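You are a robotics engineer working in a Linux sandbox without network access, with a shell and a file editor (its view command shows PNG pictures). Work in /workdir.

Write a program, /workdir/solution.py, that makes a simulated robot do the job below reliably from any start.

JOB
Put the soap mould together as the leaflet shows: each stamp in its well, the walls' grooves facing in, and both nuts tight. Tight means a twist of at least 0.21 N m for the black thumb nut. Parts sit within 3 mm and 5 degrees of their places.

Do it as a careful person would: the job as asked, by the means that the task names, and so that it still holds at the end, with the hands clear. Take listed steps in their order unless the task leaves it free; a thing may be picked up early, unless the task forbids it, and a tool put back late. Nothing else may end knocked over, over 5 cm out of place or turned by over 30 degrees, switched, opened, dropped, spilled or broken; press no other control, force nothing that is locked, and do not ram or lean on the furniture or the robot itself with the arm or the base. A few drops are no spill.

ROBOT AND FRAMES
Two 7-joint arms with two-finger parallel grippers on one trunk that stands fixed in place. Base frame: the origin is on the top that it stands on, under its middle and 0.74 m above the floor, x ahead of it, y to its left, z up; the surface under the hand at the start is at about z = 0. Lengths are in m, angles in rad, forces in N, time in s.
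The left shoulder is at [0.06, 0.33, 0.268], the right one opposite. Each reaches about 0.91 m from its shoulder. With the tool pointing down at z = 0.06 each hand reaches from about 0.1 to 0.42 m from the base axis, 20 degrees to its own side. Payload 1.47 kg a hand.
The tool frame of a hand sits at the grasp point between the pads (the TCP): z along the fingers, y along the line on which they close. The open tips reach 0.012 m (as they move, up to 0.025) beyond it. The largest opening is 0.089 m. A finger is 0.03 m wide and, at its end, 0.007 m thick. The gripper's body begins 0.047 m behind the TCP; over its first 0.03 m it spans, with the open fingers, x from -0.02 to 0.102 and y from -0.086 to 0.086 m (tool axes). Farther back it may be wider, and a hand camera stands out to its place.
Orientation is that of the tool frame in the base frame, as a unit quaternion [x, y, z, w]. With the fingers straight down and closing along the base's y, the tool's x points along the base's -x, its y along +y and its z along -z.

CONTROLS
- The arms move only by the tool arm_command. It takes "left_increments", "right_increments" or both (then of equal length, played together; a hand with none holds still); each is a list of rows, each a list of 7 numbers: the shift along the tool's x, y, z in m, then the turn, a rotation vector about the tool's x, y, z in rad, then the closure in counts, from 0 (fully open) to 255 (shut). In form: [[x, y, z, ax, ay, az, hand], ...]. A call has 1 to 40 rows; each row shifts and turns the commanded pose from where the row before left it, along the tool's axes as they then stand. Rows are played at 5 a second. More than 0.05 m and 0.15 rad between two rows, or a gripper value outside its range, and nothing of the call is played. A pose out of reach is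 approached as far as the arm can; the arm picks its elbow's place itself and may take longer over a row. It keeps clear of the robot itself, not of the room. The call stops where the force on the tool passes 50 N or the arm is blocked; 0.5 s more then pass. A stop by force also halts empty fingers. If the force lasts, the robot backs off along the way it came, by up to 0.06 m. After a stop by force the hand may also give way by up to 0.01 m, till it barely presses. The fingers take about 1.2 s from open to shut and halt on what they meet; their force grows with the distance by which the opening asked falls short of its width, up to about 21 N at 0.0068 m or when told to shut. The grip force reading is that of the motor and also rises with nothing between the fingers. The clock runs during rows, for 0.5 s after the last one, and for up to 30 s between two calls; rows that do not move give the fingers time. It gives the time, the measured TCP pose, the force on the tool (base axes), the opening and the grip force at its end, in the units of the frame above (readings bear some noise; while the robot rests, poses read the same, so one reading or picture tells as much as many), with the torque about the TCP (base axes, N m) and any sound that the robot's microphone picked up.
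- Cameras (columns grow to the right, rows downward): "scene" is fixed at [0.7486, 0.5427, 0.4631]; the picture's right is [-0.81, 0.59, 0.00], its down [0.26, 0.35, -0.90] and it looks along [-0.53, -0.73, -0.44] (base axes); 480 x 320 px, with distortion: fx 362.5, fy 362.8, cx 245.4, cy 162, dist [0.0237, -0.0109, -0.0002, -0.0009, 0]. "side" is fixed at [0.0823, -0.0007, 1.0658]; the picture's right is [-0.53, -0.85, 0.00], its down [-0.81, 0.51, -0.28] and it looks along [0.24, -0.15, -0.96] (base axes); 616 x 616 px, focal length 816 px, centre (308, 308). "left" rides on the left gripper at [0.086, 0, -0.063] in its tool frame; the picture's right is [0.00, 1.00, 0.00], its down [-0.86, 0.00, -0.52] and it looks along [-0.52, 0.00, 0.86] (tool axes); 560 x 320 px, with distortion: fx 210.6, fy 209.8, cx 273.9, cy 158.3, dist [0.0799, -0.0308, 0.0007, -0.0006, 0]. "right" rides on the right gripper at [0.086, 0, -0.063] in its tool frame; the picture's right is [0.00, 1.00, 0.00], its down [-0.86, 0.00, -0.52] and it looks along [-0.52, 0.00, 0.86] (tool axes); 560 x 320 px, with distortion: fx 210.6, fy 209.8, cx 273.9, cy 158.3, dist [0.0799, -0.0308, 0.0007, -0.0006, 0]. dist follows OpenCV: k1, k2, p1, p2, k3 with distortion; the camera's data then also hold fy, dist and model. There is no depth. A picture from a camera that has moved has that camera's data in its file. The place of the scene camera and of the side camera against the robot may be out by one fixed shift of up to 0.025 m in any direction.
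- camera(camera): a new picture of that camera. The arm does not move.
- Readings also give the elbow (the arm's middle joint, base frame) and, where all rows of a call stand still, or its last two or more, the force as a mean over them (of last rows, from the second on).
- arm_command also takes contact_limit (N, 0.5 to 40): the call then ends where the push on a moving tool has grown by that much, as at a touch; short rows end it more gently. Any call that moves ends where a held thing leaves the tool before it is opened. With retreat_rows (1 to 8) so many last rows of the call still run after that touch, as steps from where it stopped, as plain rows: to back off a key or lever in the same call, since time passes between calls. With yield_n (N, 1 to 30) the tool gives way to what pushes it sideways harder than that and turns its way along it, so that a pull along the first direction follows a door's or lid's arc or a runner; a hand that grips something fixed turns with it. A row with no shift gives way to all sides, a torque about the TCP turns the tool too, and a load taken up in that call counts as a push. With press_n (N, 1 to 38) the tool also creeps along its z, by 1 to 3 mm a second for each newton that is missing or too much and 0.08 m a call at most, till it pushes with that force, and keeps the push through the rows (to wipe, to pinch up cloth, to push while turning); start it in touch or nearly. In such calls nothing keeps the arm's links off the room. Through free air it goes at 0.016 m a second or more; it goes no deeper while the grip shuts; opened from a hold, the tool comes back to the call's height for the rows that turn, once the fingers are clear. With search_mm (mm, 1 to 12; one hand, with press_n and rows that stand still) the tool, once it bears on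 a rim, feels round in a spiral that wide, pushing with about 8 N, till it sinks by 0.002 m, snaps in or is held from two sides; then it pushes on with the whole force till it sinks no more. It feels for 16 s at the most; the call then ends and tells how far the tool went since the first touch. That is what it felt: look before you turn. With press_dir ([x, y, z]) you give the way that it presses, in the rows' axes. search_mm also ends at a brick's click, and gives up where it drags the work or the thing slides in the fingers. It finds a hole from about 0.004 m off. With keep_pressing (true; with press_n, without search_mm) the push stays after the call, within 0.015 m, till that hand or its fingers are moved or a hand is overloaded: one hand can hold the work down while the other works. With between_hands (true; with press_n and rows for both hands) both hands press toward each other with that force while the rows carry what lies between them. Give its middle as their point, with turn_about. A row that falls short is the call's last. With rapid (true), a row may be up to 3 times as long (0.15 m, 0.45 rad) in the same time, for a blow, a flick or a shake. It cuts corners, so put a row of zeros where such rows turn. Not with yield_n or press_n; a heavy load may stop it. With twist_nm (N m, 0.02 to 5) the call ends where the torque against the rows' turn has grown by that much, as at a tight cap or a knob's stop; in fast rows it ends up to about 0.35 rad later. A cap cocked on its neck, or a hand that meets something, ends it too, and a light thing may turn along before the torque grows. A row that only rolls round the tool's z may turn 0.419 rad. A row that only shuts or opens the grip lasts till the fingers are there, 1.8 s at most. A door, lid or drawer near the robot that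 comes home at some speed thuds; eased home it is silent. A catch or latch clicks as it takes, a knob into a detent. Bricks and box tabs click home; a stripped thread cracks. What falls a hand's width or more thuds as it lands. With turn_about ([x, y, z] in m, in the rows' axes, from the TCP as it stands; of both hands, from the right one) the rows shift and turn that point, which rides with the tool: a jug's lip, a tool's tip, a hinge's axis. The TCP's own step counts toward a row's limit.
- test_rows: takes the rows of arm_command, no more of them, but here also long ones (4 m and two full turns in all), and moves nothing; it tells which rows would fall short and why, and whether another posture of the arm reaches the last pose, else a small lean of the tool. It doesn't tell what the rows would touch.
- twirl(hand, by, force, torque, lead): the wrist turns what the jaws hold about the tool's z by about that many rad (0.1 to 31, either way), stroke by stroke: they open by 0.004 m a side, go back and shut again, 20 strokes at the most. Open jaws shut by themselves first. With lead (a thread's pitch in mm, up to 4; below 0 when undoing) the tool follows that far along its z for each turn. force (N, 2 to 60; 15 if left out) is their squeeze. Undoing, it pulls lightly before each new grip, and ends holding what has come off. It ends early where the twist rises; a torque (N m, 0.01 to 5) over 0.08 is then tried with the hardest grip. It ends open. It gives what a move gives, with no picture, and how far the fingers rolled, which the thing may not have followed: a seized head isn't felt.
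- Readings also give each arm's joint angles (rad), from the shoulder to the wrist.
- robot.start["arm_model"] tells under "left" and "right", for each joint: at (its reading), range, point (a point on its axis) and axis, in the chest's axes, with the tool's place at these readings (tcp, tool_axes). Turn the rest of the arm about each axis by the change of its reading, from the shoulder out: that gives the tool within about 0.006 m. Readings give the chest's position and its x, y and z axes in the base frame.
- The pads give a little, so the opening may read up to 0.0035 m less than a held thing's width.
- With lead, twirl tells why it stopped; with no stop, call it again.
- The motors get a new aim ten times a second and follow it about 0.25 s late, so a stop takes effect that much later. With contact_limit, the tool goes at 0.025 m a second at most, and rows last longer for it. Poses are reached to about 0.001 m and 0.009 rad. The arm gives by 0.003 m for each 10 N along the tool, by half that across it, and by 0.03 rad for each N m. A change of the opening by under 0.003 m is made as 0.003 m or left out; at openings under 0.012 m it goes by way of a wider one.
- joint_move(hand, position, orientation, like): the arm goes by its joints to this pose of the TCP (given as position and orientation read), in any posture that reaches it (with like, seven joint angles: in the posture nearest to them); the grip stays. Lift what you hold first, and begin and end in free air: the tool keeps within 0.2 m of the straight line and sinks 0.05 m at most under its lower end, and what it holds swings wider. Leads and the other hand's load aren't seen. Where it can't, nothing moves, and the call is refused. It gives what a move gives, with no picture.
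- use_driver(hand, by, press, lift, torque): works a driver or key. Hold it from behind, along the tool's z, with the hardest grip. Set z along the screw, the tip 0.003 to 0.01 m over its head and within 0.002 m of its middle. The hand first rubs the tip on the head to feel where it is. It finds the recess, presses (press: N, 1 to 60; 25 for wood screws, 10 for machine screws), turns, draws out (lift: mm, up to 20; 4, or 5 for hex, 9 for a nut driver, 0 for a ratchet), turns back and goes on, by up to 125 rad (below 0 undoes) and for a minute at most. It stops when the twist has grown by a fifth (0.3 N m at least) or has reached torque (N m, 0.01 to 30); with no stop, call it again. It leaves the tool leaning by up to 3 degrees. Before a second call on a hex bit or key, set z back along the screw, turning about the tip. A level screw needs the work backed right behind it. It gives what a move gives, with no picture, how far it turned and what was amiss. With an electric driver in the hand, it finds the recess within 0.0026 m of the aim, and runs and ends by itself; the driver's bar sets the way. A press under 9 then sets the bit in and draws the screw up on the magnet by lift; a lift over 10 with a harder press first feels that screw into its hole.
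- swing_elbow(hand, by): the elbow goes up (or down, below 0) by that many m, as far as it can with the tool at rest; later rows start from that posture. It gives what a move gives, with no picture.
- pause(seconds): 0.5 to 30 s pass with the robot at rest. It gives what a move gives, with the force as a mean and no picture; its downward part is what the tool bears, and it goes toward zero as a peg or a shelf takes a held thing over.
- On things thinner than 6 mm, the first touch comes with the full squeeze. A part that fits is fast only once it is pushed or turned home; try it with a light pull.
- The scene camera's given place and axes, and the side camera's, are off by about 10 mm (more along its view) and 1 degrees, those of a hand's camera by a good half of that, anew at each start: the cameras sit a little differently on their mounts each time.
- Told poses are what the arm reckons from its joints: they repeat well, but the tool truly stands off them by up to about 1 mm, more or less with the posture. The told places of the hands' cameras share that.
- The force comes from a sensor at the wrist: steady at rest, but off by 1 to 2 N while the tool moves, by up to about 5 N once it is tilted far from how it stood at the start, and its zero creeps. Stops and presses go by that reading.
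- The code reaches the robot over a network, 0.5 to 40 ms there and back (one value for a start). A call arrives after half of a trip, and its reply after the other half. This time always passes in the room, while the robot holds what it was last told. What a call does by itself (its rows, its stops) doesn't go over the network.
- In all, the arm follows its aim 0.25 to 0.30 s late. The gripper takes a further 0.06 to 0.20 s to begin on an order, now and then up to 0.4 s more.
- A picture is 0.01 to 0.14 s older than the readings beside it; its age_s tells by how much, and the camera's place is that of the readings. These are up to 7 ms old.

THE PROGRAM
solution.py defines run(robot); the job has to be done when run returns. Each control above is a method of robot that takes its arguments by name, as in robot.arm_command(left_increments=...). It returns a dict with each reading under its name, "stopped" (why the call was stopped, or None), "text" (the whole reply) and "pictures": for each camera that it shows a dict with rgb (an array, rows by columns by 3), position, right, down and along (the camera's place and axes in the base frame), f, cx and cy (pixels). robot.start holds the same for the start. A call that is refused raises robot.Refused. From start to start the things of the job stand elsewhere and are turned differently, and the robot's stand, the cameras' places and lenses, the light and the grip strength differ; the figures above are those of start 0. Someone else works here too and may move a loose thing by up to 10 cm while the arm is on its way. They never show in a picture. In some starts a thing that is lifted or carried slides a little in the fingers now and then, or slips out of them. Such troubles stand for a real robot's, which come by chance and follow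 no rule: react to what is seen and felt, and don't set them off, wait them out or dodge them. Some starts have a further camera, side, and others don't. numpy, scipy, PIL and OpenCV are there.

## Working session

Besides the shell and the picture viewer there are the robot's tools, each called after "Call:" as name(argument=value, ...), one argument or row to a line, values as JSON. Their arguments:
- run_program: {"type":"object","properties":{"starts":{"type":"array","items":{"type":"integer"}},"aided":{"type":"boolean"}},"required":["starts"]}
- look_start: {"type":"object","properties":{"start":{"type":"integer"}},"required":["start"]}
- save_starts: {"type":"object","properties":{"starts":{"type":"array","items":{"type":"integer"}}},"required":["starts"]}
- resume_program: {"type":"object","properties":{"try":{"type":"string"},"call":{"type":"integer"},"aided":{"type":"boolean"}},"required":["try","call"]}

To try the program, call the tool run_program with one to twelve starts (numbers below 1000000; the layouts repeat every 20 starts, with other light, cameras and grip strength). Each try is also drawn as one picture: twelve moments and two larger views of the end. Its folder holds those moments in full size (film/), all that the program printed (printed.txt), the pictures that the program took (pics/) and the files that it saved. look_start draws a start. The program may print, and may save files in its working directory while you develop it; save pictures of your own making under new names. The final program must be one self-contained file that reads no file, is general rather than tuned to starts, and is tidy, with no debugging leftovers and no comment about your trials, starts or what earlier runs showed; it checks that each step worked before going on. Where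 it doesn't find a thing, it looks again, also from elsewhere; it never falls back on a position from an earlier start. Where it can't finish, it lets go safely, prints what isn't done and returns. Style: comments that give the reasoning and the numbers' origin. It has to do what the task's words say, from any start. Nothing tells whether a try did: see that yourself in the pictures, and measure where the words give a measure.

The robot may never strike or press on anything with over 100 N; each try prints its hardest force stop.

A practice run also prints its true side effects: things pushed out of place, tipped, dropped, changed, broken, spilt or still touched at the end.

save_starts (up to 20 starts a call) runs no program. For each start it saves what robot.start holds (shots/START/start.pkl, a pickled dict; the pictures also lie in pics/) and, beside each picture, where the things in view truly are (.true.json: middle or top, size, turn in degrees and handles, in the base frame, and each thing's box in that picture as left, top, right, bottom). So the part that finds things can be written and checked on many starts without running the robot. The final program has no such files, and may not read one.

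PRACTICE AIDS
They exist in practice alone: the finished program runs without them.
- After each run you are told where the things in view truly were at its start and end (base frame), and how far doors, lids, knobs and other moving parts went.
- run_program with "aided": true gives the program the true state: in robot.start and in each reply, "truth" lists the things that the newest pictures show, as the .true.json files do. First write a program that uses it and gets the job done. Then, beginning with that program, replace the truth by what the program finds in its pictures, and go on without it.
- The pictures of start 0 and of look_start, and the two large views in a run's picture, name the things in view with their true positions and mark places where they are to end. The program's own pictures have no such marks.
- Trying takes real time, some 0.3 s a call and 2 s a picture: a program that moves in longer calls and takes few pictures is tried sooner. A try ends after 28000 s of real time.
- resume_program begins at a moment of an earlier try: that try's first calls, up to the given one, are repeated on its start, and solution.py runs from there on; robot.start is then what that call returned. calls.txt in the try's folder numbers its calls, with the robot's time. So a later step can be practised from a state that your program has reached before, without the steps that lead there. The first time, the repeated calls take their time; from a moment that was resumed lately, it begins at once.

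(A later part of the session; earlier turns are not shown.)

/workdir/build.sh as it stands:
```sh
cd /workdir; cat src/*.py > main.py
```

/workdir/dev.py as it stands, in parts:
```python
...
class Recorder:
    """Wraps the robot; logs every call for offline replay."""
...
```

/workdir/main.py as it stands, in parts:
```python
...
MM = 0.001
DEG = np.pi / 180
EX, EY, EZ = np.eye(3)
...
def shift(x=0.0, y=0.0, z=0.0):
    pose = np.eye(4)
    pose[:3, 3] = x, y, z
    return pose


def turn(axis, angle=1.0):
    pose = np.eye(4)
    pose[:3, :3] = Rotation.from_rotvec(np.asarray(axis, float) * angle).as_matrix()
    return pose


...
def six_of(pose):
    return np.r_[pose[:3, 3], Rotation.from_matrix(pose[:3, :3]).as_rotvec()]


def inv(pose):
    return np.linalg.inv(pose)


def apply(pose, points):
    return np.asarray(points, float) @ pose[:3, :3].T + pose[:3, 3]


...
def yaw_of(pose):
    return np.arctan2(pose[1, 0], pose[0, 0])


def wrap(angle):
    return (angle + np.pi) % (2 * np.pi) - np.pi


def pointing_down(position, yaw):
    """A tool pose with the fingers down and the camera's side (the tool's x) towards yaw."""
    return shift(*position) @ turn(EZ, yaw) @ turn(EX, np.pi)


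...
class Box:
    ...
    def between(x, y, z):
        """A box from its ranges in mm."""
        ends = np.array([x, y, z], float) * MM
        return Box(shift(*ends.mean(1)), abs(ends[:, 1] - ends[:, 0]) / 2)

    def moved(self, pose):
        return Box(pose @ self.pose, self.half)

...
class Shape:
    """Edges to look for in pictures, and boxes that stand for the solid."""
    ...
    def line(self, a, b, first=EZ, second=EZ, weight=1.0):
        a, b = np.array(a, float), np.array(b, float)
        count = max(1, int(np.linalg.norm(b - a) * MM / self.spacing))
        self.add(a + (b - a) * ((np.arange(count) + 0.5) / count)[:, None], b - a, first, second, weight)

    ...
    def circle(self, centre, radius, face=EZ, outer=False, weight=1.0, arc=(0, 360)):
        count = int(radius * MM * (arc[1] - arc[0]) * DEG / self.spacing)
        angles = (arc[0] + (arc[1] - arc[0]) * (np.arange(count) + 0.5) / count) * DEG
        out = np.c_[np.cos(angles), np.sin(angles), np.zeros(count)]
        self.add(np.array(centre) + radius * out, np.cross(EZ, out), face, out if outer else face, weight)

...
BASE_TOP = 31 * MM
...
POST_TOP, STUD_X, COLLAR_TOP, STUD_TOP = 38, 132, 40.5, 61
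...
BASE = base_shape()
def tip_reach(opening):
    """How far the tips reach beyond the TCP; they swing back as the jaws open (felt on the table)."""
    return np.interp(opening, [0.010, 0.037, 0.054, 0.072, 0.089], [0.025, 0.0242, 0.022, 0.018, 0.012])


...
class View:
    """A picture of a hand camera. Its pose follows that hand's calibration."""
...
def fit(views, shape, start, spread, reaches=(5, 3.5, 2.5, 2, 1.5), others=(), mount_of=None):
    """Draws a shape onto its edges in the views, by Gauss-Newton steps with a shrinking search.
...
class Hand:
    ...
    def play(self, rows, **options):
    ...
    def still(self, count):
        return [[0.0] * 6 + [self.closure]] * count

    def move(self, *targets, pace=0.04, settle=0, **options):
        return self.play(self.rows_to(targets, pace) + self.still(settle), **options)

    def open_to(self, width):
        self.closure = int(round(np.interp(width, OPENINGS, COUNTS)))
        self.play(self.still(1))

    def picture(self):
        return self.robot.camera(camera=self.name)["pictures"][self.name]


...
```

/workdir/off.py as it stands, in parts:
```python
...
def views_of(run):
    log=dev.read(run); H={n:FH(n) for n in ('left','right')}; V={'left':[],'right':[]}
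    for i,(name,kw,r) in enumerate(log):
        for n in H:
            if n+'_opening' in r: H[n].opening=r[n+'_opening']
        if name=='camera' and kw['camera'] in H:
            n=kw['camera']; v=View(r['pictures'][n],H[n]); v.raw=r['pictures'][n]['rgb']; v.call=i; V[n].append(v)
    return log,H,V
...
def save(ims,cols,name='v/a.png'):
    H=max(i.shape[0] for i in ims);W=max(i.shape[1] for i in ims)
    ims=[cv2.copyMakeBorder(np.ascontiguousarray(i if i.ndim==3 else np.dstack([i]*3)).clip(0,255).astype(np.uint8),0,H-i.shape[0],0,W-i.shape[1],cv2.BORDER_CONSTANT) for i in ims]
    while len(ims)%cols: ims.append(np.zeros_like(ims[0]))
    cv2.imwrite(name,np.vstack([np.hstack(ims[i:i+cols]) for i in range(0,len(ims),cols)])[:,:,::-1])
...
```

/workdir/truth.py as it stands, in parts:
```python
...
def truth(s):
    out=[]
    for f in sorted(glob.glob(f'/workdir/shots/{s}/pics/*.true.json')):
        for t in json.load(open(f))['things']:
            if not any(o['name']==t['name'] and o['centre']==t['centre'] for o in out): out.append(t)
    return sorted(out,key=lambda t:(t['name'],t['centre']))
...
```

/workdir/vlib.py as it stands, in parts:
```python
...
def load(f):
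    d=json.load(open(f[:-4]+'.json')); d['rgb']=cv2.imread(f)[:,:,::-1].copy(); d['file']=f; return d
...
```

```bash
cd /workdir && cat src/30_find.py src/50_hand.py dev.py off.py survey_exp.py solution.py t2.py truth.py mont.py
```

```text
# --------------------------------------------------------------------------------------
# Finding things
# --------------------------------------------------------------------------------------

LEVEL = [8 * MM, 8 * MM, 0.3 * MM, 0.1 * DEG, 0.1 * DEG, 3 * DEG]   # spread of what stands on the table


def find_base(views, area=(0.15, 0.5, -0.35, 0.25), others=()):
    """Gives the best fit of the base. A camera not yet calibrated misjudges its height."""
    points, tangents, weights = BASE.outline(0)
    fits = []
    for height in BASE_TOP + np.array([-10, 0, 10]) * MM:
        margin = np.array([-1, 1, -1, 1]) * 0.16
        plan = Plan(views, np.array(area) + margin, height, 2.5 * MM)
        score, yaws = plan.match((points, tangents, np.ones_like(weights)), np.arange(0, 180, 2) * DEG)
        for cell in plan.peaks(score, 0.1, 2):
            start = shift(*plan.point(*cell)) @ turn(EZ, yaws[cell])
            fits.append(fit(views, BASE, start, [8 * MM] * 3 + [1 * DEG] * 3, (4, 3, 2, 1.5), others))
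    return max(fits, key=lambda found: found.support * min(found.count, 200), default=None)


# --------------------------------------------------------------------------------------
# Moving a hand
# --------------------------------------------------------------------------------------

CAMERA_IN_TOOL = np.array([[0.0, -0.8563, -0.5164, 0.086],
                           [1.0, 0.0, 0.0, 0.0],
                           [0.0, -0.5164, 0.8563, -0.063],
                           [0.0, 0.0, 0.0, 1.0]])
COUNTS = [255, 225, 200, 150, 100, 50, 0]                       # closure against opening, as read
OPENINGS = [0.0, 0.0101, 0.0187, 0.0367, 0.0538, 0.0722, 0.0889]


class Hand:
    def __init__(self, robot, name):
        self.robot, self.name = robot, name
        self.side = 1 if name == "left" else -1
        self.shoulder = np.array([0.06, 0.33 * self.side, 0.268])
        self.closure = 0
        self.mount = np.eye(4)
        self.note(robot.start)
        self.aim = self.pose.copy()

    def note(self, reply):
        self.reply = reply
        self.pose = shift(*reply[self.name + "_position"])
        self.pose[:3, :3] = Rotation.from_quat(reply[self.name + "_orientation"]).as_matrix()
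        self.opening = reply[self.name + "_opening"]
        self.force = np.array(reply[self.name + "_ft_force"])
        return reply

    def bearing(self, pose):
        return np.arctan2(*(pose[:2, 3] - self.shoulder[:2])[::-1])

    def wrist_turn(self, pose):
        """The camera's side against the way out from the shoulder; the wrist stops near +-pi."""
        return wrap(np.arctan2(-pose[0, 1] * -1, -pose[1, 1]) - self.bearing(pose))

    def rows_to(self, targets, pace=0.04, spin=0.14):
        rows, now = [], self.aim
        for target in targets:
            ends = [now, target]
            yaws = [self.bearing(p) + self.wrist_turn(p) for p in ends]
            leans = [six_of(inv(pointing_down(p[:3, 3], y)) @ p)[3:] for p, y in zip(ends, yaws)]
            way = target[:3, 3] - now[:3, 3]
            angle = abs(yaws[1] - yaws[0]) + np.linalg.norm(leans[1] - leans[0])
            count = int(np.ceil(max(np.linalg.norm(way) / pace, angle / spin, 1) - 1e-6))
            origin = now[:3, 3]
            for t in np.arange(1, count + 1) / count:
                there = pointing_down(origin + t * way, yaws[0] + t * (yaws[1] - yaws[0]))
                there = there @ turn(leans[0] + t * (leans[1] - leans[0]))
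                rows.append([*map(float, six_of(inv(now) @ there)), self.closure])
                now = there
        return rows

    def play(self, rows, **options):
        for first in range(0, len(rows), 40):
            part = rows[first:first + 40]
            reply = self.note(self.robot.arm_command(**{self.name + "_increments": part}, **options))
            if reply["stopped"]:
                self.aim = self.pose.copy()
                return False
            for row in part:
                self.aim = self.aim @ step(row)
        return True

    def still(self, count):
        return [[0.0] * 6 + [self.closure]] * count

    def move(self, *targets, pace=0.04, settle=0, **options):
        return self.play(self.rows_to(targets, pace) + self.still(settle), **options)

    def open_to(self, width):
        self.closure = int(round(np.interp(width, OPENINGS, COUNTS)))
        self.play(self.still(1))

    def picture(self):
        return self.robot.camera(camera=self.name)["pictures"][self.name]


def looking(at, yaw, lean, distance):
    pose = pointing_down([0, 0, 0], yaw) @ turn(EY, lean)
    camera = pose @ CAMERA_IN_TOOL
    return shift(*(np.asarray(at) - distance * camera[:3, 2] - camera[:3, 3])) @ pose
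import pickle, numpy as np
class Recorder:
    """Wraps the robot; logs every call for offline replay."""
    def __init__(s,robot):
        s.r=robot; s.start=robot.start; s.Refused=robot.Refused; s.f=open('log.pkl','wb'); s.n=0
        pickle.dump(('start',{},robot.start),s.f)
    def __getattr__(s,name):
        fn=getattr(s.r,name)
        def call(**kw):
            s.n+=1
            try: r=fn(**kw)
            except s.Refused as e:
                pickle.dump((name,kw,{'refused':str(e)}),s.f); s.f.flush(); raise
            pickle.dump((name,kw,r),s.f); s.f.flush(); s.last=r
            return r
        return call
def read(path):
    out=[]
    with open(path+'/log.pkl','rb') as f:
        while True:
            try: out.append(pickle.load(f))
            except Exception: return out
# offline helpers
from main import *
import dev, time
np.set_printoptions(suppress=True,precision=2,linewidth=170)
class FH:
    def __init__(s,name): s.name=name; s.mount=np.eye(4); s.opening=0.089
def views_of(run):
    log=dev.read(run); H={n:FH(n) for n in ('left','right')}; V={'left':[],'right':[]}
    for i,(name,kw,r) in enumerate(log):
        for n in H:
            if n+'_opening' in r: H[n].opening=r[n+'_opening']
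        if name=='camera' and kw['camera'] in H:
            n=kw['camera']; v=View(r['pictures'][n],H[n]); v.raw=r['pictures'][n]['rgb']; v.call=i; V[n].append(v)
    return log,H,V
def draw(v,items,sc=2,gamma=1.0,mask=False):
    im=cv2.resize((255*(v.raw/255.)**gamma).astype(np.uint8),None,fx=sc,fy=sc,interpolation=cv2.INTER_CUBIC)
    for it in items:
        shape,pose=it[:2]
        pts=shape.visible_edges(apply(inv(pose),v.pose[:3,3]))[0]
        if not len(pts): continue
        for u in v.project(apply(pose,pts)):
            if abs(u).max()<2000: cv2.circle(im,tuple(((u+0.5)*sc-0.5).round().astype(int)),1 if sc>2 else 0,it[2] if len(it)>2 else (0,255,0),-1)
    if mask:
        m=cv2.resize(v.fingers(),None,fx=sc,fy=sc,interpolation=cv2.INTER_NEAREST)
        cv2.drawContours(im,cv2.findContours(m,cv2.RETR_LIST,cv2.CHAIN_APPROX_NONE)[0],-1,(255,0,255),1)
    return im
def save(ims,cols,name='v/a.png'):
    H=max(i.shape[0] for i in ims);W=max(i.shape[1] for i in ims)
    ims=[cv2.copyMakeBorder(np.ascontiguousarray(i if i.ndim==3 else np.dstack([i]*3)).clip(0,255).astype(np.uint8),0,H-i.shape[0],0,W-i.shape[1],cv2.BORDER_CONSTANT) for i in ims]
    while len(ims)%cols: ims.append(np.zeros_like(ims[0]))
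    cv2.imwrite(name,np.vstack([np.hstack(ims[i:i+cols]) for i in range(0,len(ims),cols)])[:,:,::-1])
def ps(p): 
    s=six_of(p); return np.r_[s[:3]*1000,s[3:]/DEG]
def calib(H,V,n,verbose=True):
    h=H[n]; vs=V[n][4:9]
    f=find_base(vs[2:3])
    base=shift(f.pose[0,3],f.pose[1,3],BASE_TOP)@turn(EZ,yaw_of(f.pose))
    for k,sub in enumerate((vs[2:3],vs[1:4],vs)):
        f=fit(sub,BASE,base,LEVEL,(12,9,6,4,3,2) if k<2 else (6,4,3,2,1.5,1.5,1.5),mount_of=h); base=shift(f.pose[0,3],f.pose[1,3],BASE_TOP)@turn(EZ,yaw_of(f.pose))
    if verbose: print(n,ps(f.pose),round(f.support,2),'mount',ps(h.mount))
    return f.pose
import sys
sys.path.insert(0,'/workdir')
from main import *
from dev import Recorder
def run(robot):
    robot=Recorder(robot)
    base=[t for t in robot.start['truth'] if t['name']=='soap mould base'][0]
    C=np.array([*base['centre'][:2],0.03])
    H={n:Hand(robot,n) for n in ('left','right')}
    def park(h): 
        ok=h.move(pointing_down([0.3,0.5*h.side,0.33],0)); print('park',h.name,ok,h.reply['stopped'],h.reply[h.name+'_joint angles'])
    for h in H.values():
        h.move(pointing_down([min(h.aim[0,3],0.40),h.aim[1,3],0.35],np.pi)); park(h)
    for h in H.values():
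        s=h.side
        views=[looking([0.43,0.42*s,0],0,31*DEG,0.33), looking([0.28,0.30*s,0],s*90*DEG,15*DEG,0.33),looking([0.43,0.14*s,0],0,31*DEG,0.33),looking([0.28,0.22*s,0],-s*90*DEG,15*DEG,0.33)]
        for yaw,lean,d in ((-s*120,0,0.23),(-s*50,20,0.23),(s*10,0,0.23),(s*60,20,0.23),(s*100,0,0.23)):
            views.append(looking(C,yaw*DEG,lean*DEG,d))
        for p in views:
            ok=h.move(p,settle=2); h.picture()
            e=six_of(inv(p)@h.pose)
            if not ok or abs(e[:3]).max()>0.002 or abs(e[3:]).max()>0.015: print(h.name,p[:3,3].round(2),ok,h.reply['stopped'],e.round(3),h.reply[h.name+'_joint angles'])
        h.move(shift(z=0.1)@h.aim); park(h)
import sys
sys.path.insert(0,'/workdir')
from main import *
from dev import Recorder
def run(robot):
    robot=Recorder(robot)
    base=[t for t in robot.start['truth'] if t['name']=='soap mould base'][0]
    C=np.array([*base['centre'][:2],0.03])
    H={n:Hand(robot,n) for n in ('left','right')}
    def park(h): 
        ok=h.move(pointing_down([0.3,0.5*h.side,0.33],0)); print('park',h.name,ok,h.reply['stopped'],h.reply[h.name+'_joint angles'])
    for h in H.values():
        h.move(pointing_down([min(h.aim[0,3],0.40),h.aim[1,3],0.35],np.pi)); park(h)
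    for h in H.values():
        s=h.side
        views=[looking([0.43,0.42*s,0],0,31*DEG,0.33), looking([0.28,0.30*s,0],s*90*DEG,15*DEG,0.33),looking([0.43,0.14*s,0],0,31*DEG,0.33),looking([0.28,0.22*s,0],-s*90*DEG,15*DEG,0.33)]
        for yaw,lean,d in ((-s*120,0,0.23),(-s*50,20,0.23),(s*10,0,0.23),(s*60,20,0.23),(s*100,0,0.23)):
            views.append(looking(C,yaw*DEG,lean*DEG,d))
        for p in views:
            ok=h.move(p,settle=2); h.picture()
            e=six_of(inv(p)@h.pose)
            if not ok or abs(e[:3]).max()>0.002 or abs(e[3:]).max()>0.015: print(h.name,p[:3,3].round(2),ok,h.reply['stopped'],e.round(3),h.reply[h.name+'_joint angles'])
        h.move(shift(z=0.1)@h.aim); park(h)
    r=H['right']; l=H['left']
    for at,yaw,lean,d in (([0.37,-0.499,0.028],-90,20,0.2),([0.25,-0.49,0.028],-90,20,0.13),([0.37,-0.499,0.028],0,0,0.17),([0.46,-0.505,0.028],30,25,0.13),([0.37,-0.499,0.028],90,0,0.17),([0.37,-0.499,0.028],-90,-15,0.2),
        ([0.335,-0.578,0.017],0,31,0.13),([0.335,-0.578,0.017],90,0,0.14),([0.335,-0.578,0.017],0,-10,0.15),([0.23,-0.35,0.02],0,10,0.15)):
        r.move(looking(at,yaw*DEG,lean*DEG,d),settle=2); r.picture()
    r.move(shift(z=0.1)@r.aim)
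    # the left gripper seen by the right camera
    r.move(looking([0.3,-0.02,0.2],-90*DEG,-40*DEG,0.3),settle=2)
    for yaw in (90,0):
        l.move(pointing_down([0.3,0.0,0.17],yaw*DEG),settle=1)
        for w in ((0.089,0.05,0.018) if yaw else (0.018,)):
            l.open_to(w); r.picture()
    l.open_to(0.089)
    for at,yaw,lean,d in (([0.29,0.149,0.048],0,31,0.14),([0.395,0.149,0.048],0,25,0.14),([0.44,0.149,0.048],0,0,0.14),([0.34,0.149,0.048],90,20,0.16),([0.34,0.149,0.048],120,-10,0.2)):
        l.move(looking(at,yaw*DEG,lean*DEG,d),settle=2); l.picture()
from off import *
import pickle
log,H,V=views_of('runs/008_start0')
M=pickle.load(open('mount0.pkl','rb'))
b=shift(0.367,-0.1553,BASE_TOP)@turn(EZ,92.1*DEG)
for n in H:
    H[n].mount=M[n]
    f=fit(V[n][:9],BASE,b,LEVEL,(4,3,2,1.5,1.5,1.5),mount_of=H[n]); print(ps(f.pose),ps(H[n].mount),f.support)
pickle.dump({n:H[n].mount for n in H},open('mount0.pkl','wb'))
def crop(v,c,z,sx,sy,pitch,yaw=0):
    a,b=np.meshgrid(np.arange(-sx,sx,pitch),np.arange(-sy,sy,pitch),indexing='ij')
    P=apply(shift(c[0],c[1],z)@turn(EZ,yaw*DEG),np.stack([a,b,0*a],-1)*MM)
    u=v.project(P).astype(np.float32)
    im=cv2.remap(v.raw,u[...,0],u[...,1],cv2.INTER_CUBIC); im=(255*(im/255.)**0.75).astype(np.uint8)
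    st=10 if pitch<0.3 else 50
    for k in range(-(int(sy)//st)*st,int(sy),st):
        x=int((k+sy)/pitch); cv2.line(im,(x,0),(x,6),(0,255,0)); cv2.putText(im,str(k),(x-8,17),0,0.35,(0,255,0))
    for k in range(-(int(sx)//st)*st,int(sx),st):
        x=int((k+sx)/pitch); cv2.line(im,(0,x),(6,x),(0,255,0)); cv2.putText(im,str(k),(8,x+4),0,0.35,(0,255,0))
    return im
if __name__=='__main__':
    L=V['left'];R=V['right']
    save([crop(L[9],(0.291,0.149),0.048,12,100,0.125),crop(L[10],(0.395,0.149),0.048,12,125,0.156),crop(L[10],(0.343,0.149),0.048,12,100,0.125),crop(R[9],(0.37,-0.499),0.028,18,150,0.1875,86),
      np.hstack([crop(R[15],(0.335,-0.578),0.017,20,20,0.1),crop(R[12],(0.5017,-0.508),0.028,20,20,0.1,86),crop(R[12],(0.451,-0.436),0.0225,20,20,0.1),crop(R[12],(0.399,-0.434),0.0225,20,20,0.1)])],1)
    save([crop(v,(0.35,-0.42),0.012,170,130,0.7) for v in (R[0],R[9],R[1])]+[crop(v,(0.345,0.149),0.012,170,150,0.7) for v in (L[2],L[3],L[1])],3,'v/b.png')
import json,glob
def truth(s):
    out=[]
    for f in sorted(glob.glob(f'/workdir/shots/{s}/pics/*.true.json')):
        for t in json.load(open(f))['things']:
            if not any(o['name']==t['name'] and o['centre']==t['centre'] for o in out): out.append(t)
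    return sorted(out,key=lambda t:(t['name'],t['centre']))
if __name__=='__main__':
    for s in range(20):
        T=truth(s)
        print('==',s,len(T))
        line=''
        for t in T:
            n=''.join(w[:2] for w in t['name'].split())
            c=t['centre']
            line+=f"{n}({c[0]*1000:.0f},{c[1]*1000:.0f},{c[2]*1000:.0f}|{t['yaw']:.0f}{'|T'+str(t['tilt']) if t['tilt'] else ''}) "
        print(line)
import cv2,sys,numpy as np
# mont.py out cols scale [rot] files...
out,cols,sc=sys.argv[1],int(sys.argv[2]),float(sys.argv[3]); fs=sys.argv[4:]
rot=False
if fs[0]=='rot': rot=True; fs=fs[1:]
ims=[]
for f in fs:
    im=cv2.imread(f)
    if rot: im=im[::-1,::-1]
    im=cv2.resize(im,None,fx=sc,fy=sc,interpolation=cv2.INTER_CUBIC if sc>1 else cv2.INTER_AREA)
    p=f.split('/')
    cv2.putText(im,(p[-3] if len(p)>2 else '')+' '+p[-1][:-4],(3,14),0,0.45,(0,255,255),1)
    ims.append(im)
H=max(i.shape[0] for i in ims);W=max(i.shape[1] for i in ims)
ims=[cv2.copyMakeBorder(i,0,H-i.shape[0],0,W-i.shape[1],cv2.BORDER_CONSTANT) for i in ims]
while len(ims)%cols: ims.append(np.zeros_like(ims[0]))
cv2.imwrite(out,np.vstack([np.hstack(ims[i:i+cols]) for i in range(0,len(ims),cols)]))
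```

View /workdir/start0/pics/000_side.png

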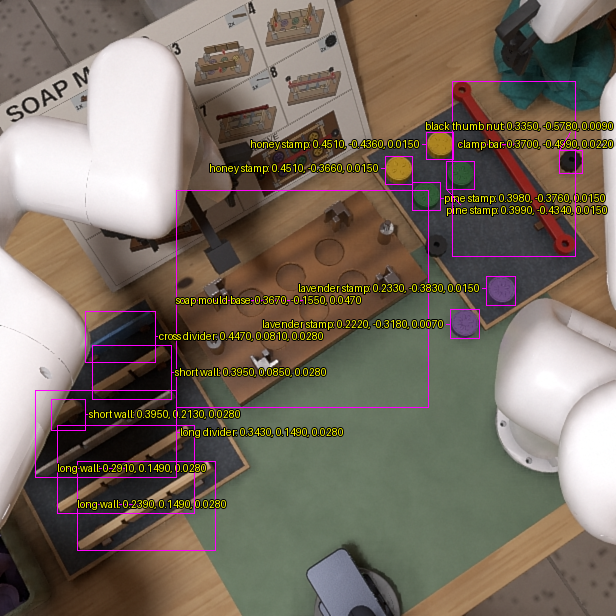

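```bash
cd /workdir && python truth.py
```

```text
== 0 16
blthnu(335,-578,9|124) clba(370,-499,22|-4) crdi(447,81,28|-90) crdi(447,215,28|-90) host(451,-436,15|-90) host(451,-366,15|-90) last(222,-318,7|-157) last(233,-383,15|-149) lodi(343,149,28|-90) lowa(239,149,28|90) lowa(291,149,28|90) pist(398,-376,15|177) pist(399,-434,15|-176) shwa(395,85,28|90) shwa(395,213,28|90) somoba(367,-155,47|-88) 
== 1 16
blthnu(217,-324,17|47) clba(301,-465,22|0) crdi(394,126,28|-92) crdi(399,260,28|-92) host(401,-386,15|-90) host(401,-316,15|-90) last(228,-552,7|70) last(257,-386,15|-90) lodi(292,197,28|-92) lowa(188,201,28|88) lowa(240,199,28|88) pist(329,-316,15|-90) pist(344,-371,15|-179) shwa(342,131,28|88) shwa(347,259,28|88) somoba(309,-107,47|-88) 
== 2 16
blthnu(211,-263,9|98) clba(350,-449,22|0) crdi(423,124,28|-91) crdi(426,258,28|-91) host(422,-279,13|60|T21) host(429,-380,15|-173) last(283,-293,15|87) last(307,-386,15|-90) lodi(321,193,28|-91) lowa(217,195,28|89) lowa(290,154,28|91) pist(379,-386,15|-90) pist(507,-380,13|-180|T22) shwa(374,256,28|89) shwa(402,184,28|-89) somoba(310,-96,47|-9) 
== 3 16
blthnu(286,-374,9|26) clba(300,-299,22|0) crdi(388,278,28|-90) crdi(388,412,28|-90) host(416,-239,15|169) host(419,-152,15|57) last(173,-368,7|-129) last(320,-245,15|-132) lodi(284,345,28|-90) lowa(180,345,28|90) lowa(232,345,28|90) pist(154,-237,15|99) pist(346,-151,15|-150) shwa(336,281,28|90) shwa(437,488,20|-55) somoba(314,44,47|-95) 
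== 4 16
blthnu(221,-269,9|65) clba(259,-456,20|-4|T6) crdi(438,128,28|-90) crdi(438,262,28|-90) host(436,-328,15|-126) host(451,-386,15|-90) last(257,-330,15|115) last(321,-339,15|-161) lodi(334,195,28|-90) lowa(230,195,28|90) lowa(282,195,28|90) pist(379,-386,15|-90) pist(379,-316,15|-90) shwa(386,131,28|90) shwa(386,259,28|90) somoba(358,-106,47|-91) 
== 5 16
blthnu(208,-167,9|4) clba(350,-349,22|0) crdi(438,228,28|-90) crdi(438,362,28|-90) host(451,-286,15|-90) host(507,-296,13|-8|T22) last(209,-422,7|-128) last(229,-228,15|149) lodi(334,295,28|-90) lowa(230,295,28|90) lowa(282,295,28|90) pist(379,-286,15|-90) pist(456,-205,15|-18) shwa(386,231,28|90) shwa(386,359,28|90) somoba(355,-10,47|-90) 
== 6 16
blthnu(283,-441,9|-59) clba(350,-349,22|0) crdi(438,228,28|-90) crdi(438,362,28|-90) host(451,-286,15|-90) host(516,-254,11|77|T15) last(228,-297,15|15) last(289,-204,15|82) lodi(334,295,28|-90) lowa(216,173,28|117) lowa(360,348,28|-88) pist(379,-286,15|-90) pist(379,-216,15|-90) shwa(386,231,28|90) shwa(386,359,28|90) somoba(370,-10,47|-92) 
== 7 16
blthnu(255,-264,15|173|T90) clba(350,-449,22|0) crdi(438,128,28|-90) crdi(438,262,28|-90) host(451,-386,15|-90) host(454,-299,15|106) last(306,-393,15|-91) last(359,-261,7|-164) lodi(334,195,28|-90) lowa(230,195,28|90) lowa(282,195,28|90) pist(379,-386,15|-90) pist(379,-316,15|-90) shwa(333,28,5|-159|T90) shwa(386,259,28|90) somoba(323,-114,47|12) 
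== 8 16
blthnu(279,-368,9|-135) clba(300,-299,22|0) crdi(396,274,28|-91) crdi(398,408,28|-91) host(389,-228,15|-30) host(401,-166,15|-90) last(184,-240,15|-67) last(257,-166,15|-90) lodi(293,343,28|-91) lowa(189,345,28|89) lowa(371,364,28|-93) pist(329,-236,15|-90) pist(332,-152,15|8) shwa(344,278,28|89) shwa(427,416,28|94) somoba(316,43,47|-92) 
== 9 16
blthnu(230,-171,9|65) clba(350,-349,22|0) crdi(438,228,28|-90) crdi(438,362,28|-90) host(451,-286,15|-90) host(513,-295,12|-118|T17) last(250,-435,7|91) last(325,-445,7|-89) lodi(334,295,28|-90) lowa(230,295,28|90) lowa(282,295,28|90) pist(191,-238,12|1|T19) pist(395,-268,15|96) shwa(214,183,28|-1) shwa(386,359,28|90) somoba(355,-10,47|-90) 
== 10 16
blthnu(174,-197,17|-12) clba(300,-349,22|0) crdi(396,370,28|-90) crdi(397,236,28|-90) host(401,-286,15|-90) host(414,-208,15|-55) last(211,-419,7|-19) last(256,-299,15|-28) lodi(292,302,28|-90) lowa(188,302,28|90) lowa(240,302,28|90) pist(329,-286,15|-90) pist(329,-216,15|-90) shwa(344,366,28|90) shwa(345,238,28|90) somoba(257,15,47|-24) 
== 11 16
blthnu(163,-240,17|-107) clba(300,-399,22|0) crdi(388,178,28|-90) crdi(388,312,28|-90) host(401,-336,15|-90) host(401,-266,15|-90) last(227,-486,7|-152) last(256,-337,15|69) lodi(284,245,28|-90) lowa(180,245,28|90) lowa(232,245,28|90) pist(329,-266,15|-90) pist(347,-338,15|-23) shwa(336,181,28|90) shwa(336,309,28|90) somoba(274,-112,47|179) 
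== 12 16
blthnu(166,-256,17|-26) clba(300,-399,22|0) crdi(388,178,28|-90) crdi(388,312,28|-90) host(401,-266,15|-90) host(419,-349,15|-162) last(251,-480,7|146) last(269,-312,15|150) lodi(284,245,28|-90) lowa(180,245,28|90) lowa(232,245,28|90) pist(329,-266,15|-90) pist(347,-345,15|171) shwa(336,181,28|90) shwa(439,335,20|87) somoba(305,-60,47|-90) 
== 13 16
blthnu(353,-485,9|67) clba(350,-399,22|0) crdi(438,178,28|-90) crdi(438,312,28|-90) host(449,-253,15|-91) host(451,-336,15|-90) last(235,-214,7|-57) last(307,-266,15|-90) lodi(334,245,28|-90) lowa(236,226,28|-98) lowa(282,245,28|90) pist(379,-266,15|-90) pist(388,-324,15|-69) shwa(386,181,28|90) shwa(386,309,28|90) somoba(370,-56,47|-91) 
== 14 16
blthnu(235,-316,17|-90) clba(263,-480,13|-3|T23) crdi(438,128,28|-90) crdi(438,262,28|-90) host(433,-400,15|-152) host(512,-360,12|90|T17) last(292,-382,15|89) last(307,-316,15|-90) lodi(334,195,28|-90) lowa(263,74,28|179) lowa(282,195,28|90) pist(379,-386,15|-90) pist(379,-316,15|-90) shwa(386,131,28|90) shwa(467,276,28|99) somoba(337,-185,47|179) 
== 15 16
blthnu(253,-437,9|-44) clba(350,-349,22|0) crdi(438,228,28|-90) crdi(438,362,28|-90) host(451,-286,15|-90) host(514,-290,12|-178|T16) last(309,-221,15|60) last(334,-438,7|137) lodi(334,295,28|-90) lowa(230,295,28|90) lowa(282,295,28|90) pist(379,-286,15|-90) pist(379,-193,15|107) shwa(386,359,28|90) shwa(468,343,28|98) somoba(328,-10,47|-13) 
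== 16 16
blthnu(245,-475,9|-148) clba(300,-399,22|0) crdi(398,318,28|-89) crdi(401,184,28|-89) host(401,-336,15|-90) host(415,-224,12|-142|T17) last(169,-280,15|-176) last(183,-226,12|-84|T18) lodi(296,249,28|-89) lowa(173,143,28|-82) lowa(244,247,28|91) pist(329,-336,15|-90) pist(329,-228,13|45|T20) shwa(349,186,28|91) shwa(461,321,5|85|T90) somoba(281,-88,47|-180) 
== 17 16
blthnu(338,-261,9|-136) clba(350,-449,22|0) crdi(438,128,28|-90) crdi(438,262,28|-90) host(451,-386,15|-90) host(513,-388,12|58|T17) last(213,-526,7|-122) last(219,-396,15|-77) lodi(334,195,28|-90) lowa(230,195,28|90) lowa(260,144,28|85) pist(379,-386,15|-90) pist(379,-316,15|-90) shwa(386,259,28|90) shwa(464,225,28|-97) somoba(346,-139,47|179) 
== 18 16
blthnu(203,-230,13|172|T48) clba(300,-399,22|0) crdi(388,178,28|-90) crdi(388,312,28|-90) host(401,-336,15|-90) host(423,-229,13|-82|T21) last(245,-468,7|-6) last(254,-319,15|-82) lodi(284,245,28|-90) lowa(180,245,28|90) lowa(232,245,28|90) pist(329,-336,15|-90) pist(329,-266,15|-90) shwa(365,249,28|-86) shwa(440,233,20|90) somoba(305,-60,47|-90) 
== 19 16
blthnu(205,-287,16|141|T6) clba(350,-449,22|0) crdi(438,128,28|-90) crdi(438,262,28|-90) host(451,-386,15|-90) host(505,-394,14|84|T25) last(230,-530,7|106) last(232,-382,15|-36) lodi(334,195,28|-90) lowa(230,195,28|90) lowa(282,195,28|90) pist(379,-386,15|-90) pist(439,-328,15|44) shwa(386,259,28|90) shwa(471,168,28|-106) somoba(355,-110,47|-90) 
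```

```bash
cd /workdir && cat > t3.py <<'E'
from off import *
log,H,V=views_of('runs/008_start0')
save([v.raw for v in V['left'][:4]+V['right'][:4]+[V['left'][6],V['right'][9],V['right'][15],V['left'][9]]],3)
E
python t3.py; ls runs/008_start0; cat runs/008_start0/calls.txt | head -20
```

```text
calls.txt
film
film.png
log.pkl
pics
printed.txt
solution.py
1 1.4 s arm_command
2 6.7 s arm_command
3 7.4 s arm_command
4 12.6 s arm_command
5 14.3 s arm_command
6 14.3 s camera
7 18.1 s arm_command
8 18.1 s camera
9 21.9 s arm_command
10 21.9 s camera
11 25.7 s arm_command
12 25.7 s camera
13 28.7 s arm_command
14 28.7 s camera
15 32.0 s arm_command
16 32.0 s camera
17 35.0 s arm_command
18 35.0 s camera
19 37.8 s arm_command
20 37.8 s camera
```

View /workdir/v/a.png

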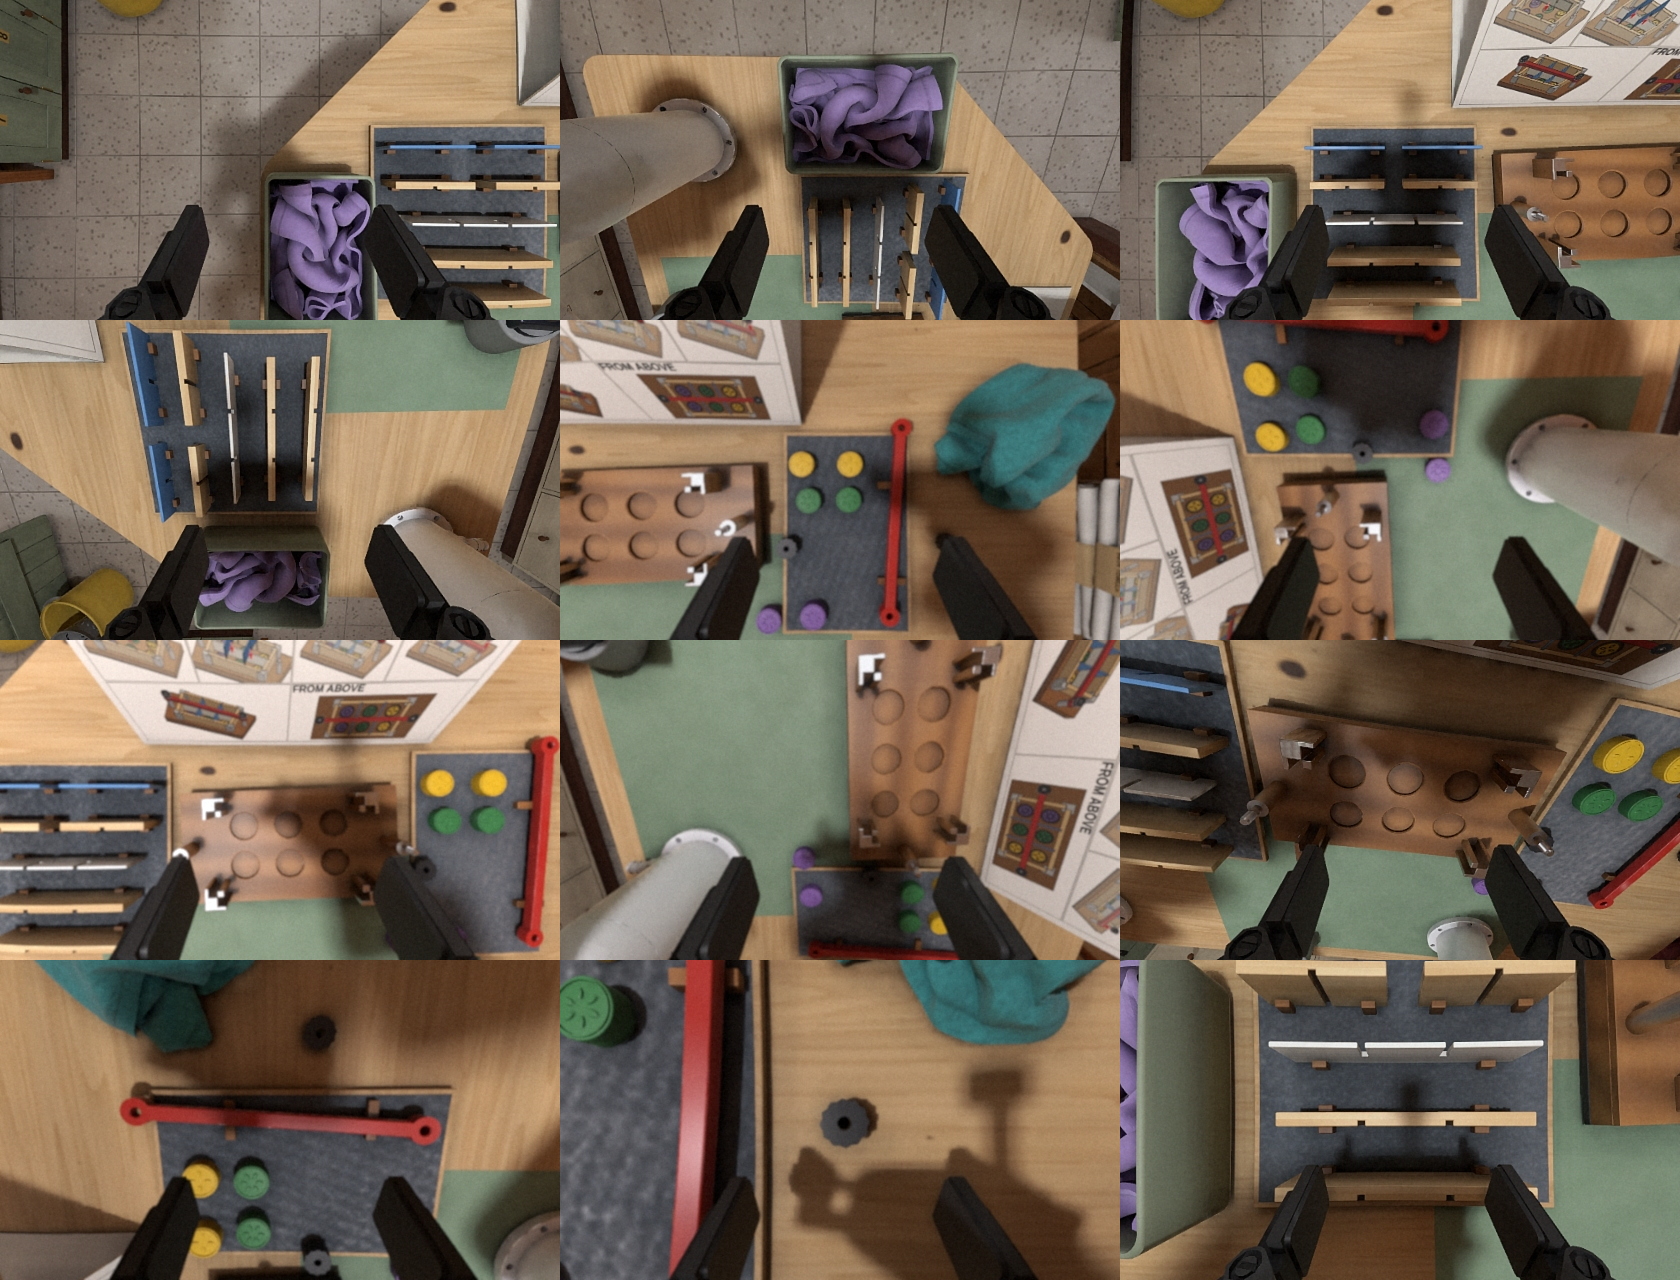

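```bash
cd /workdir && cat > src/16_parts.py <<'E'

CUT = 2.6       # half the width of a groove or slot


def plate_shape(length, thickness, grooves=(), slots=(), slot_side=1):
    """A wall or divider, 40 high, about its middle. Grooves are on +y; slots reach half way."""
    a, b, shape = length / 2, thickness / 2, Shape(1.5)
    for up in (-1, 1):
        z, face = 20 * up, up * EZ
        through = list(slots) if up == slot_side else []
        for side in (-1, 1):
            cuts = through + list(grooves if side > 0 else [])
            ends = [-a] + [x + s * CUT for x in cuts for s in (-1, 1)] + [a]
            for begin, end in zip(ends[::2], ends[1::2]):
                shape.line([begin, side * b, z], [end, side * b, z], face, side * EY, 0.4)
            shape.line([side * a, -b, z], [side * a, b, z], face, side * EX, 1.5)
            shape.line([up * a, side * b, -20], [up * a, side * b, 20], up * EX, side * EY, 0.6)
            for x in grooves:
                shape.line([x + side * CUT, b - 4, z], [x + side * CUT, b, z], face, face, 1.5)
            for x in through:
                shape.line([x + side * CUT, -b, z], [x + side * CUT, b, z], face, face, 1.5)
            for x in slots:
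                shape.line([x + up * CUT, side * b, 0], [x + up * CUT, side * b, 20 * slot_side],
                           side * EY, side * EY, 0.6)
        for x in grooves:
            shape.line([x - CUT, b - 4, z], [x + CUT, b - 4, z], face, face)
            shape.line([x + up * CUT, b, -20], [x + up * CUT, b, 20], EY, EY, 0.6)
    shape.boxes = [Box.between([-a, a], [-b, b], [-20, 20])]
    return shape


def disc_shape(radius, height, hole=0):
    shape = Shape(1.5)
    for up in (-1, 1):
        shape.circle([0, 0, up * height / 2], radius, up * EZ, outer=True)
        if hole:
            shape.circle([0, 0, up * height / 2], hole, up * EZ)
    # Three boxes turned against each other stand for the round.
    box = Box.between([-0.93 * radius, 0.93 * radius], [-radius / 2, radius / 2], [-height / 2, height / 2])
    shape.boxes = [box.moved(turn(EZ, angle * DEG)) for angle in (0, 60, 120)]
    return shape


def bar_shape():
    shape = Shape(2)
    for up in (-1, 1):
        for side in (-1, 1):
            shape.line([-121, side * 7, 6 * up], [121, side * 7, 6 * up], up * EZ, side * EY, 0.5)
            shape.circle([side * STUD_X, 0, 6 * up], 13, up * EZ, outer=True,
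                         arc=(-145, 145) if side > 0 else (35, 325))
            shape.circle([side * STUD_X, 0, 6 * up], 4.6, up * EZ, weight=1.5)
    shape.boxes = [Box.between([-121, 121], [-7, 7], [-6, 6]),
                   Box.between([-145, -119], [-12, 12], [-6, 6]), Box.between([119, 145], [-12, 12], [-6, 6])]
    return shape


class Kind:
    def __init__(self, name, count, size, shape):
        self.name, self.count, self.size, self.shape = name, count, np.array(size) * MM, shape
        self.length, self.width, self.height = self.size


STAMP_SHAPE = disc_shape(18, 14.5)
LAVENDER, PINE, HONEY = STAMPS = [Kind(name + " stamp", 2, (36, 36, 14.5), STAMP_SHAPE)
                                  for name in ("lavender", "pine", "honey")]
LONG_WALL = Kind("long wall", 2, (180, 10, 40), plate_shape(180, 10, grooves=(-31, 31)))
SHORT_WALL = Kind("short wall", 2, (102, 10, 40), plate_shape(102, 10, grooves=(0,)))
LONG_DIVIDER = Kind("long divider", 1, (189, 4, 40), plate_shape(189, 4, slots=(-31, 31)))
CROSS_DIVIDER = Kind("cross divider", 2, (111, 4, 40), plate_shape(111, 4, slots=(0,), slot_side=-1))
BAR = Kind("clamp bar", 1, (290, 14, 12), bar_shape())
NUT = Kind("black thumb nut", 2, (30, 30, 17), disc_shape(14.5, 17, 3.8))
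KINDS = STAMPS + [LONG_WALL, SHORT_WALL, LONG_DIVIDER, CROSS_DIVIDER, BAR, NUT]
E
sh build.sh; python - <<'E'
import json
from truth import truth
for t in truth(0): print({k:v for k,v in t.items() if k not in('box',)})
print([t for t in truth(7) if t['tilt']], [t for t in truth(14) if t['tilt']])
E
```

```text
{'name': 'black thumb nut', 'centre': [0.335, -0.578, 0.009], 'size': [0.03, 0.03, 0.017], 'yaw': 124.0, 'tilt': 0, 'foot_top_z': [0.0, 0.017]}
{'name': 'clamp bar', 'centre': [0.37, -0.499, 0.022], 'size': [0.29, 0.026, 0.012], 'yaw': -4.0, 'tilt': 0, 'foot_top_z': [0.016, 0.028]}
{'name': 'cross divider', 'centre': [0.447, 0.081, 0.028], 'size': [0.111, 0.004, 0.04], 'yaw': -90.0, 'tilt': 0, 'foot_top_z': [0.008, 0.048]}
{'name': 'cross divider', 'centre': [0.447, 0.215, 0.028], 'size': [0.111, 0.004, 0.04], 'yaw': -90.0, 'tilt': 0, 'foot_top_z': [0.008, 0.048]}
{'name': 'honey stamp', 'centre': [0.451, -0.436, 0.015], 'size': [0.036, 0.036, 0.014], 'yaw': -90.0, 'tilt': 0, 'foot_top_z': [0.008, 0.023]}
{'name': 'honey stamp', 'centre': [0.451, -0.366, 0.015], 'size': [0.036, 0.036, 0.014], 'yaw': -90.0, 'tilt': 0, 'foot_top_z': [0.008, 0.023]}
{'name': 'lavender stamp', 'centre': [0.222, -0.318, 0.007], 'size': [0.036, 0.036, 0.014], 'yaw': -157.0, 'tilt': 0, 'foot_top_z': [0.0, 0.015]}
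{'name': 'lavender stamp', 'centre': [0.233, -0.383, 0.015], 'size': [0.036, 0.036, 0.014], 'yaw': -149.0, 'tilt': 0, 'foot_top_z': [0.008, 0.023]}
{'name': 'long divider', 'centre': [0.343, 0.149, 0.028], 'size': [0.189, 0.004, 0.04], 'yaw': -90.0, 'tilt': 0, 'foot_top_z': [0.008, 0.048]}
{'name': 'long wall', 'centre': [0.239, 0.149, 0.028], 'size': [0.18, 0.01, 0.04], 'yaw': 90.0, 'tilt': 0, 'foot_top_z': [0.008, 0.048]}
{'name': 'long wall', 'centre': [0.291, 0.149, 0.028], 'size': [0.18, 0.01, 0.04], 'yaw': 90.0, 'tilt': 0, 'foot_top_z': [0.008, 0.048]}
{'name': 'pine stamp', 'centre': [0.398, -0.376, 0.015], 'size': [0.036, 0.036, 0.014], 'yaw': 177.0, 'tilt': 0, 'foot_top_z': [0.008, 0.023]}
{'name': 'pine stamp', 'centre': [0.399, -0.434, 0.015], 'size': [0.036, 0.036, 0.014], 'yaw': -176.0, 'tilt': 0, 'foot_top_z': [0.008, 0.023]}
{'name': 'short wall', 'centre': [0.395, 0.085, 0.028], 'size': [0.102, 0.01, 0.04], 'yaw': 90.0, 'tilt': 0, 'foot_top_z': [0.008, 0.048]}
{'name': 'short wall', 'centre': [0.395, 0.213, 0.028], 'size': [0.102, 0.01, 0.04], 'yaw': 90.0, 'tilt': 0, 'foot_top_z': [0.008, 0.048]}
{'name': 'soap mould base', 'centre': [0.367, -0.155, 0.047], 'size': [0.296, 0.152, 0.093], 'yaw': -88.0, 'tilt': 0, 'foot_top_z': [0.0, 0.093]}
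[{'name': 'black thumb nut', 'centre': [0.255, -0.264, 0.015], 'size': [0.03, 0.03, 0.017], 'yaw': 173.0, 'tilt': 90, 'foot_top_z': [-0.004, 0.033], 'box': [12, -9, 39, 5]}, {'name': 'short wall', 'centre': [0.333, 0.028, 0.005], 'size': [0.102, 0.01, 0.04], 'yaw': -159.0, 'tilt': 90, 'foot_top_z': [0.0, 0.01], 'box': [206, 10, 258, 86]}] [{'name': 'clamp bar', 'centre': [0.263, -0.48, 0.013], 'size': [0.29, 0.026, 0.012], 'yaw': -3.0, 'tilt': 23, 'foot_top_z': [0.0, 0.027]}, {'name': 'honey stamp', 'centre': [0.512, -0.36, 0.012], 'size': [0.036, 0.036, 0.014], 'yaw': 90.0, 'tilt': 17, 'foot_top_z': [0.0, 0.024], 'box': [37, 80, 69, 104]}]
```

```bash
cd /workdir
cat > exp1.py <<'E'
import sys
sys.path.insert(0,'/workdir')
from main import *
from dev import Recorder
import pickle, json
np.set_printoptions(suppress=True,precision=2,linewidth=170)
def ps(p): 
    s=six_of(p); return np.r_[s[:3]*1000,s[3:]/DEG]
M=pickle.load(open('/workdir/mount0.pkl','rb'))
from truth import truth
T=truth(0)
def things(kind): return [shift(*t['centre'])@turn(EZ,t['yaw']*DEG) for t in T if t['name']==kind.name]
def look(h):
    return View(h.picture(),h)
def rep(h,tag):
    r=h.reply; print(' ',tag,'stop',r['stopped'],'pos',h.pose[:3,3]*1000,'F',h.force,'T',r[h.name+'_wrist_torque'],'open',h.opening,r.get('sound',''))
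def park(h): h.move(pointing_down([0.3,0.5*h.side,0.33],0))
def up(h,z): h.move(shift(z=z-h.aim[2,3])@h.aim)
def yaw_near(yaw,want=0): return yaw if abs(wrap(yaw-want))<=np.pi/2 else wrap(yaw+np.pi)
def pick(h,kind,pose,yaw=None,depth=0.018,x=0):
    top=pose[2,3]+kind.height/2
    if yaw is None: yaw=yaw_near(yaw_of(pose),-1.0*h.side)
    c=apply(pose,[x,0,0])
    h.move(pointing_down([c[0],c[1],0.17],yaw))
    h.open_to(kind.width+0.018)
    h.move(pointing_down([c[0],c[1],top+0.07],yaw),settle=2)
    v=look(h)
    f=fit([v],kind.shape,pose,[3*MM,3*MM,1*MM,0.3*DEG,0.3*DEG,2*DEG])
    print(kind.name,'truth',ps(pose),'fit',ps(f.pose),round(f.support,2),round(f.count))
    pose=f.pose
    if kind.length>0.05: yaw=yaw_near(yaw_of(pose),yaw)
    c=apply(pose,[x,0,0])
    g=pointing_down([c[0],c[1],top-depth+tip_reach(kind.width)],yaw)
    h.move(shift(z=depth+0.008)@g)
    h.move(g,pace=0.005,contact_limit=5); rep(h,'down')
    h.open_to(0); rep(h,'shut')
    held=inv(h.pose)@pose
    if kind.length>0.05:
        level=turn(EX,np.pi)@(turn(EZ,np.pi) if held[0,0]<0 else np.eye(4))
        held=shift(held[0,3],0,held[2,3])@level
    else: held=shift(held[0,3],0,held[2,3])@turn(EX,np.pi)
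    h.move(shift(z=0.03)@h.aim,pace=0.015); up(h,0.17); rep(h,'up')
    return held
def place(h,kind,held,base,local,entry,others=(),off=(0,0),release=True,fix=True):
    goal=base@local
    tool=goal@inv(held)
    h.move(shift(z=0.17-tool[2,3])@tool)
    h.move(shift(z=entry+0.02)@tool,settle=2)
    v=look(h)
    if kind.length>0.05: spread=[3*MM,0.3*MM,2*MM,0.2*DEG,2*DEG,0.2*DEG]
    else: spread=[3*MM,0.5*MM,1*MM,0.2*DEG,2*DEG,0.2*DEG]
    f=fit([v],kind.shape,v.tool@held,spread)
    b=fit([v],BASE,base,[3*MM,3*MM,0.5*MM,0.2*DEG,0.2*DEG,1*DEG],others=[bx.moved(f.pose) for bx in kind.shape.boxes]+list(others))
    print('  in hand',ps(inv(v.tool@held)@f.pose),round(f.support,2),round(f.count),'base',ps(inv(base)@b.pose),round(b.support,2),round(b.count))
    held=inv(v.tool)@f.pose; base=b.pose
    goal=base@shift(*off)@local; tool=goal@inv(held)
    h.move(shift(z=entry+0.005)@tool,pace=0.01,settle=2)
    print('  err',ps(inv(goal)@h.pose@held))
    ok=h.move(shift(z=entry-0.004)@tool,pace=0.001,contact_limit=3); rep(h,'entry'); print('  err',ps(inv(goal)@h.pose@held))
    if not ok and fix and (inv(goal)@h.pose@held)[2,3]>0.002:
        h.play(h.still(3),press_n=8,search_mm=3); h.aim=h.pose.copy(); rep(h,'search'); print('  ',h.reply['text'][:500]); print('  err',ps(inv(goal)@h.pose@held))
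        tool=shift(z=tool[2,3]-h.pose[2,3])@h.pose
    if entry>0.008:
        ok=h.move(shift(z=0.002)@tool,pace=0.002,contact_limit=6); rep(h,'slide'); print('  err',ps(inv(goal)@h.pose@held))
    ok=h.move(shift(z=-0.004)@tool,pace=0.001,contact_limit=3); rep(h,'seat'); print('  err',ps(inv(goal)@h.pose@held))
    if release:
        h.open_to(kind.width+0.008); rep(h,'open')
        h.move(shift(z=0.03)@h.aim,pace=0.01); up(h,0.17)
    return goal,held
def start(robot):
    H={n:Hand(robot,n) for n in ('left','right')}
    for n in H: H[n].mount=M[n]
    return H
B=shift(0.367,-0.1553,BASE_TOP)@turn(EZ,-87.9*DEG)
E
cat > solution.py <<'E'
import sys
sys.path.insert(0,'/workdir')
from exp1 import *
def run(robot):
    robot=Recorder(robot)
    H=start(robot); l,r=H['left'],H['right']
    for h in H.values():
        h.move(pointing_down([min(h.aim[0,3],0.40),h.aim[1,3],0.35],np.pi)); park(h)
    for kind,x in ((HONEY,62),(PINE,0),(LAVENDER,-62)):
        for pose,y in zip(things(kind),(-27,27)):
            held=pick(r,kind,pose,yaw=0 if kind is HONEY and 0 else 45*DEG,depth=0.009)
            place(r,kind,held,B,shift(x*MM,y*MM,3.25*MM)@turn(EZ,(88+45)*DEG),0.004)
    park(r)
    for kind,locs in ((LONG_WALL,[shift(0,-57*MM,0.02),shift(0,57*MM,0.02)@turn(EZ,np.pi)]),):
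        for pose,loc in zip(things(kind),locs):
            held=pick(l,kind,pose,yaw=-90*DEG if loc[1,3]>0 else 90*DEG)
            place(l,kind,held,B,loc,0.038)
E
```

```text
(no output)
```

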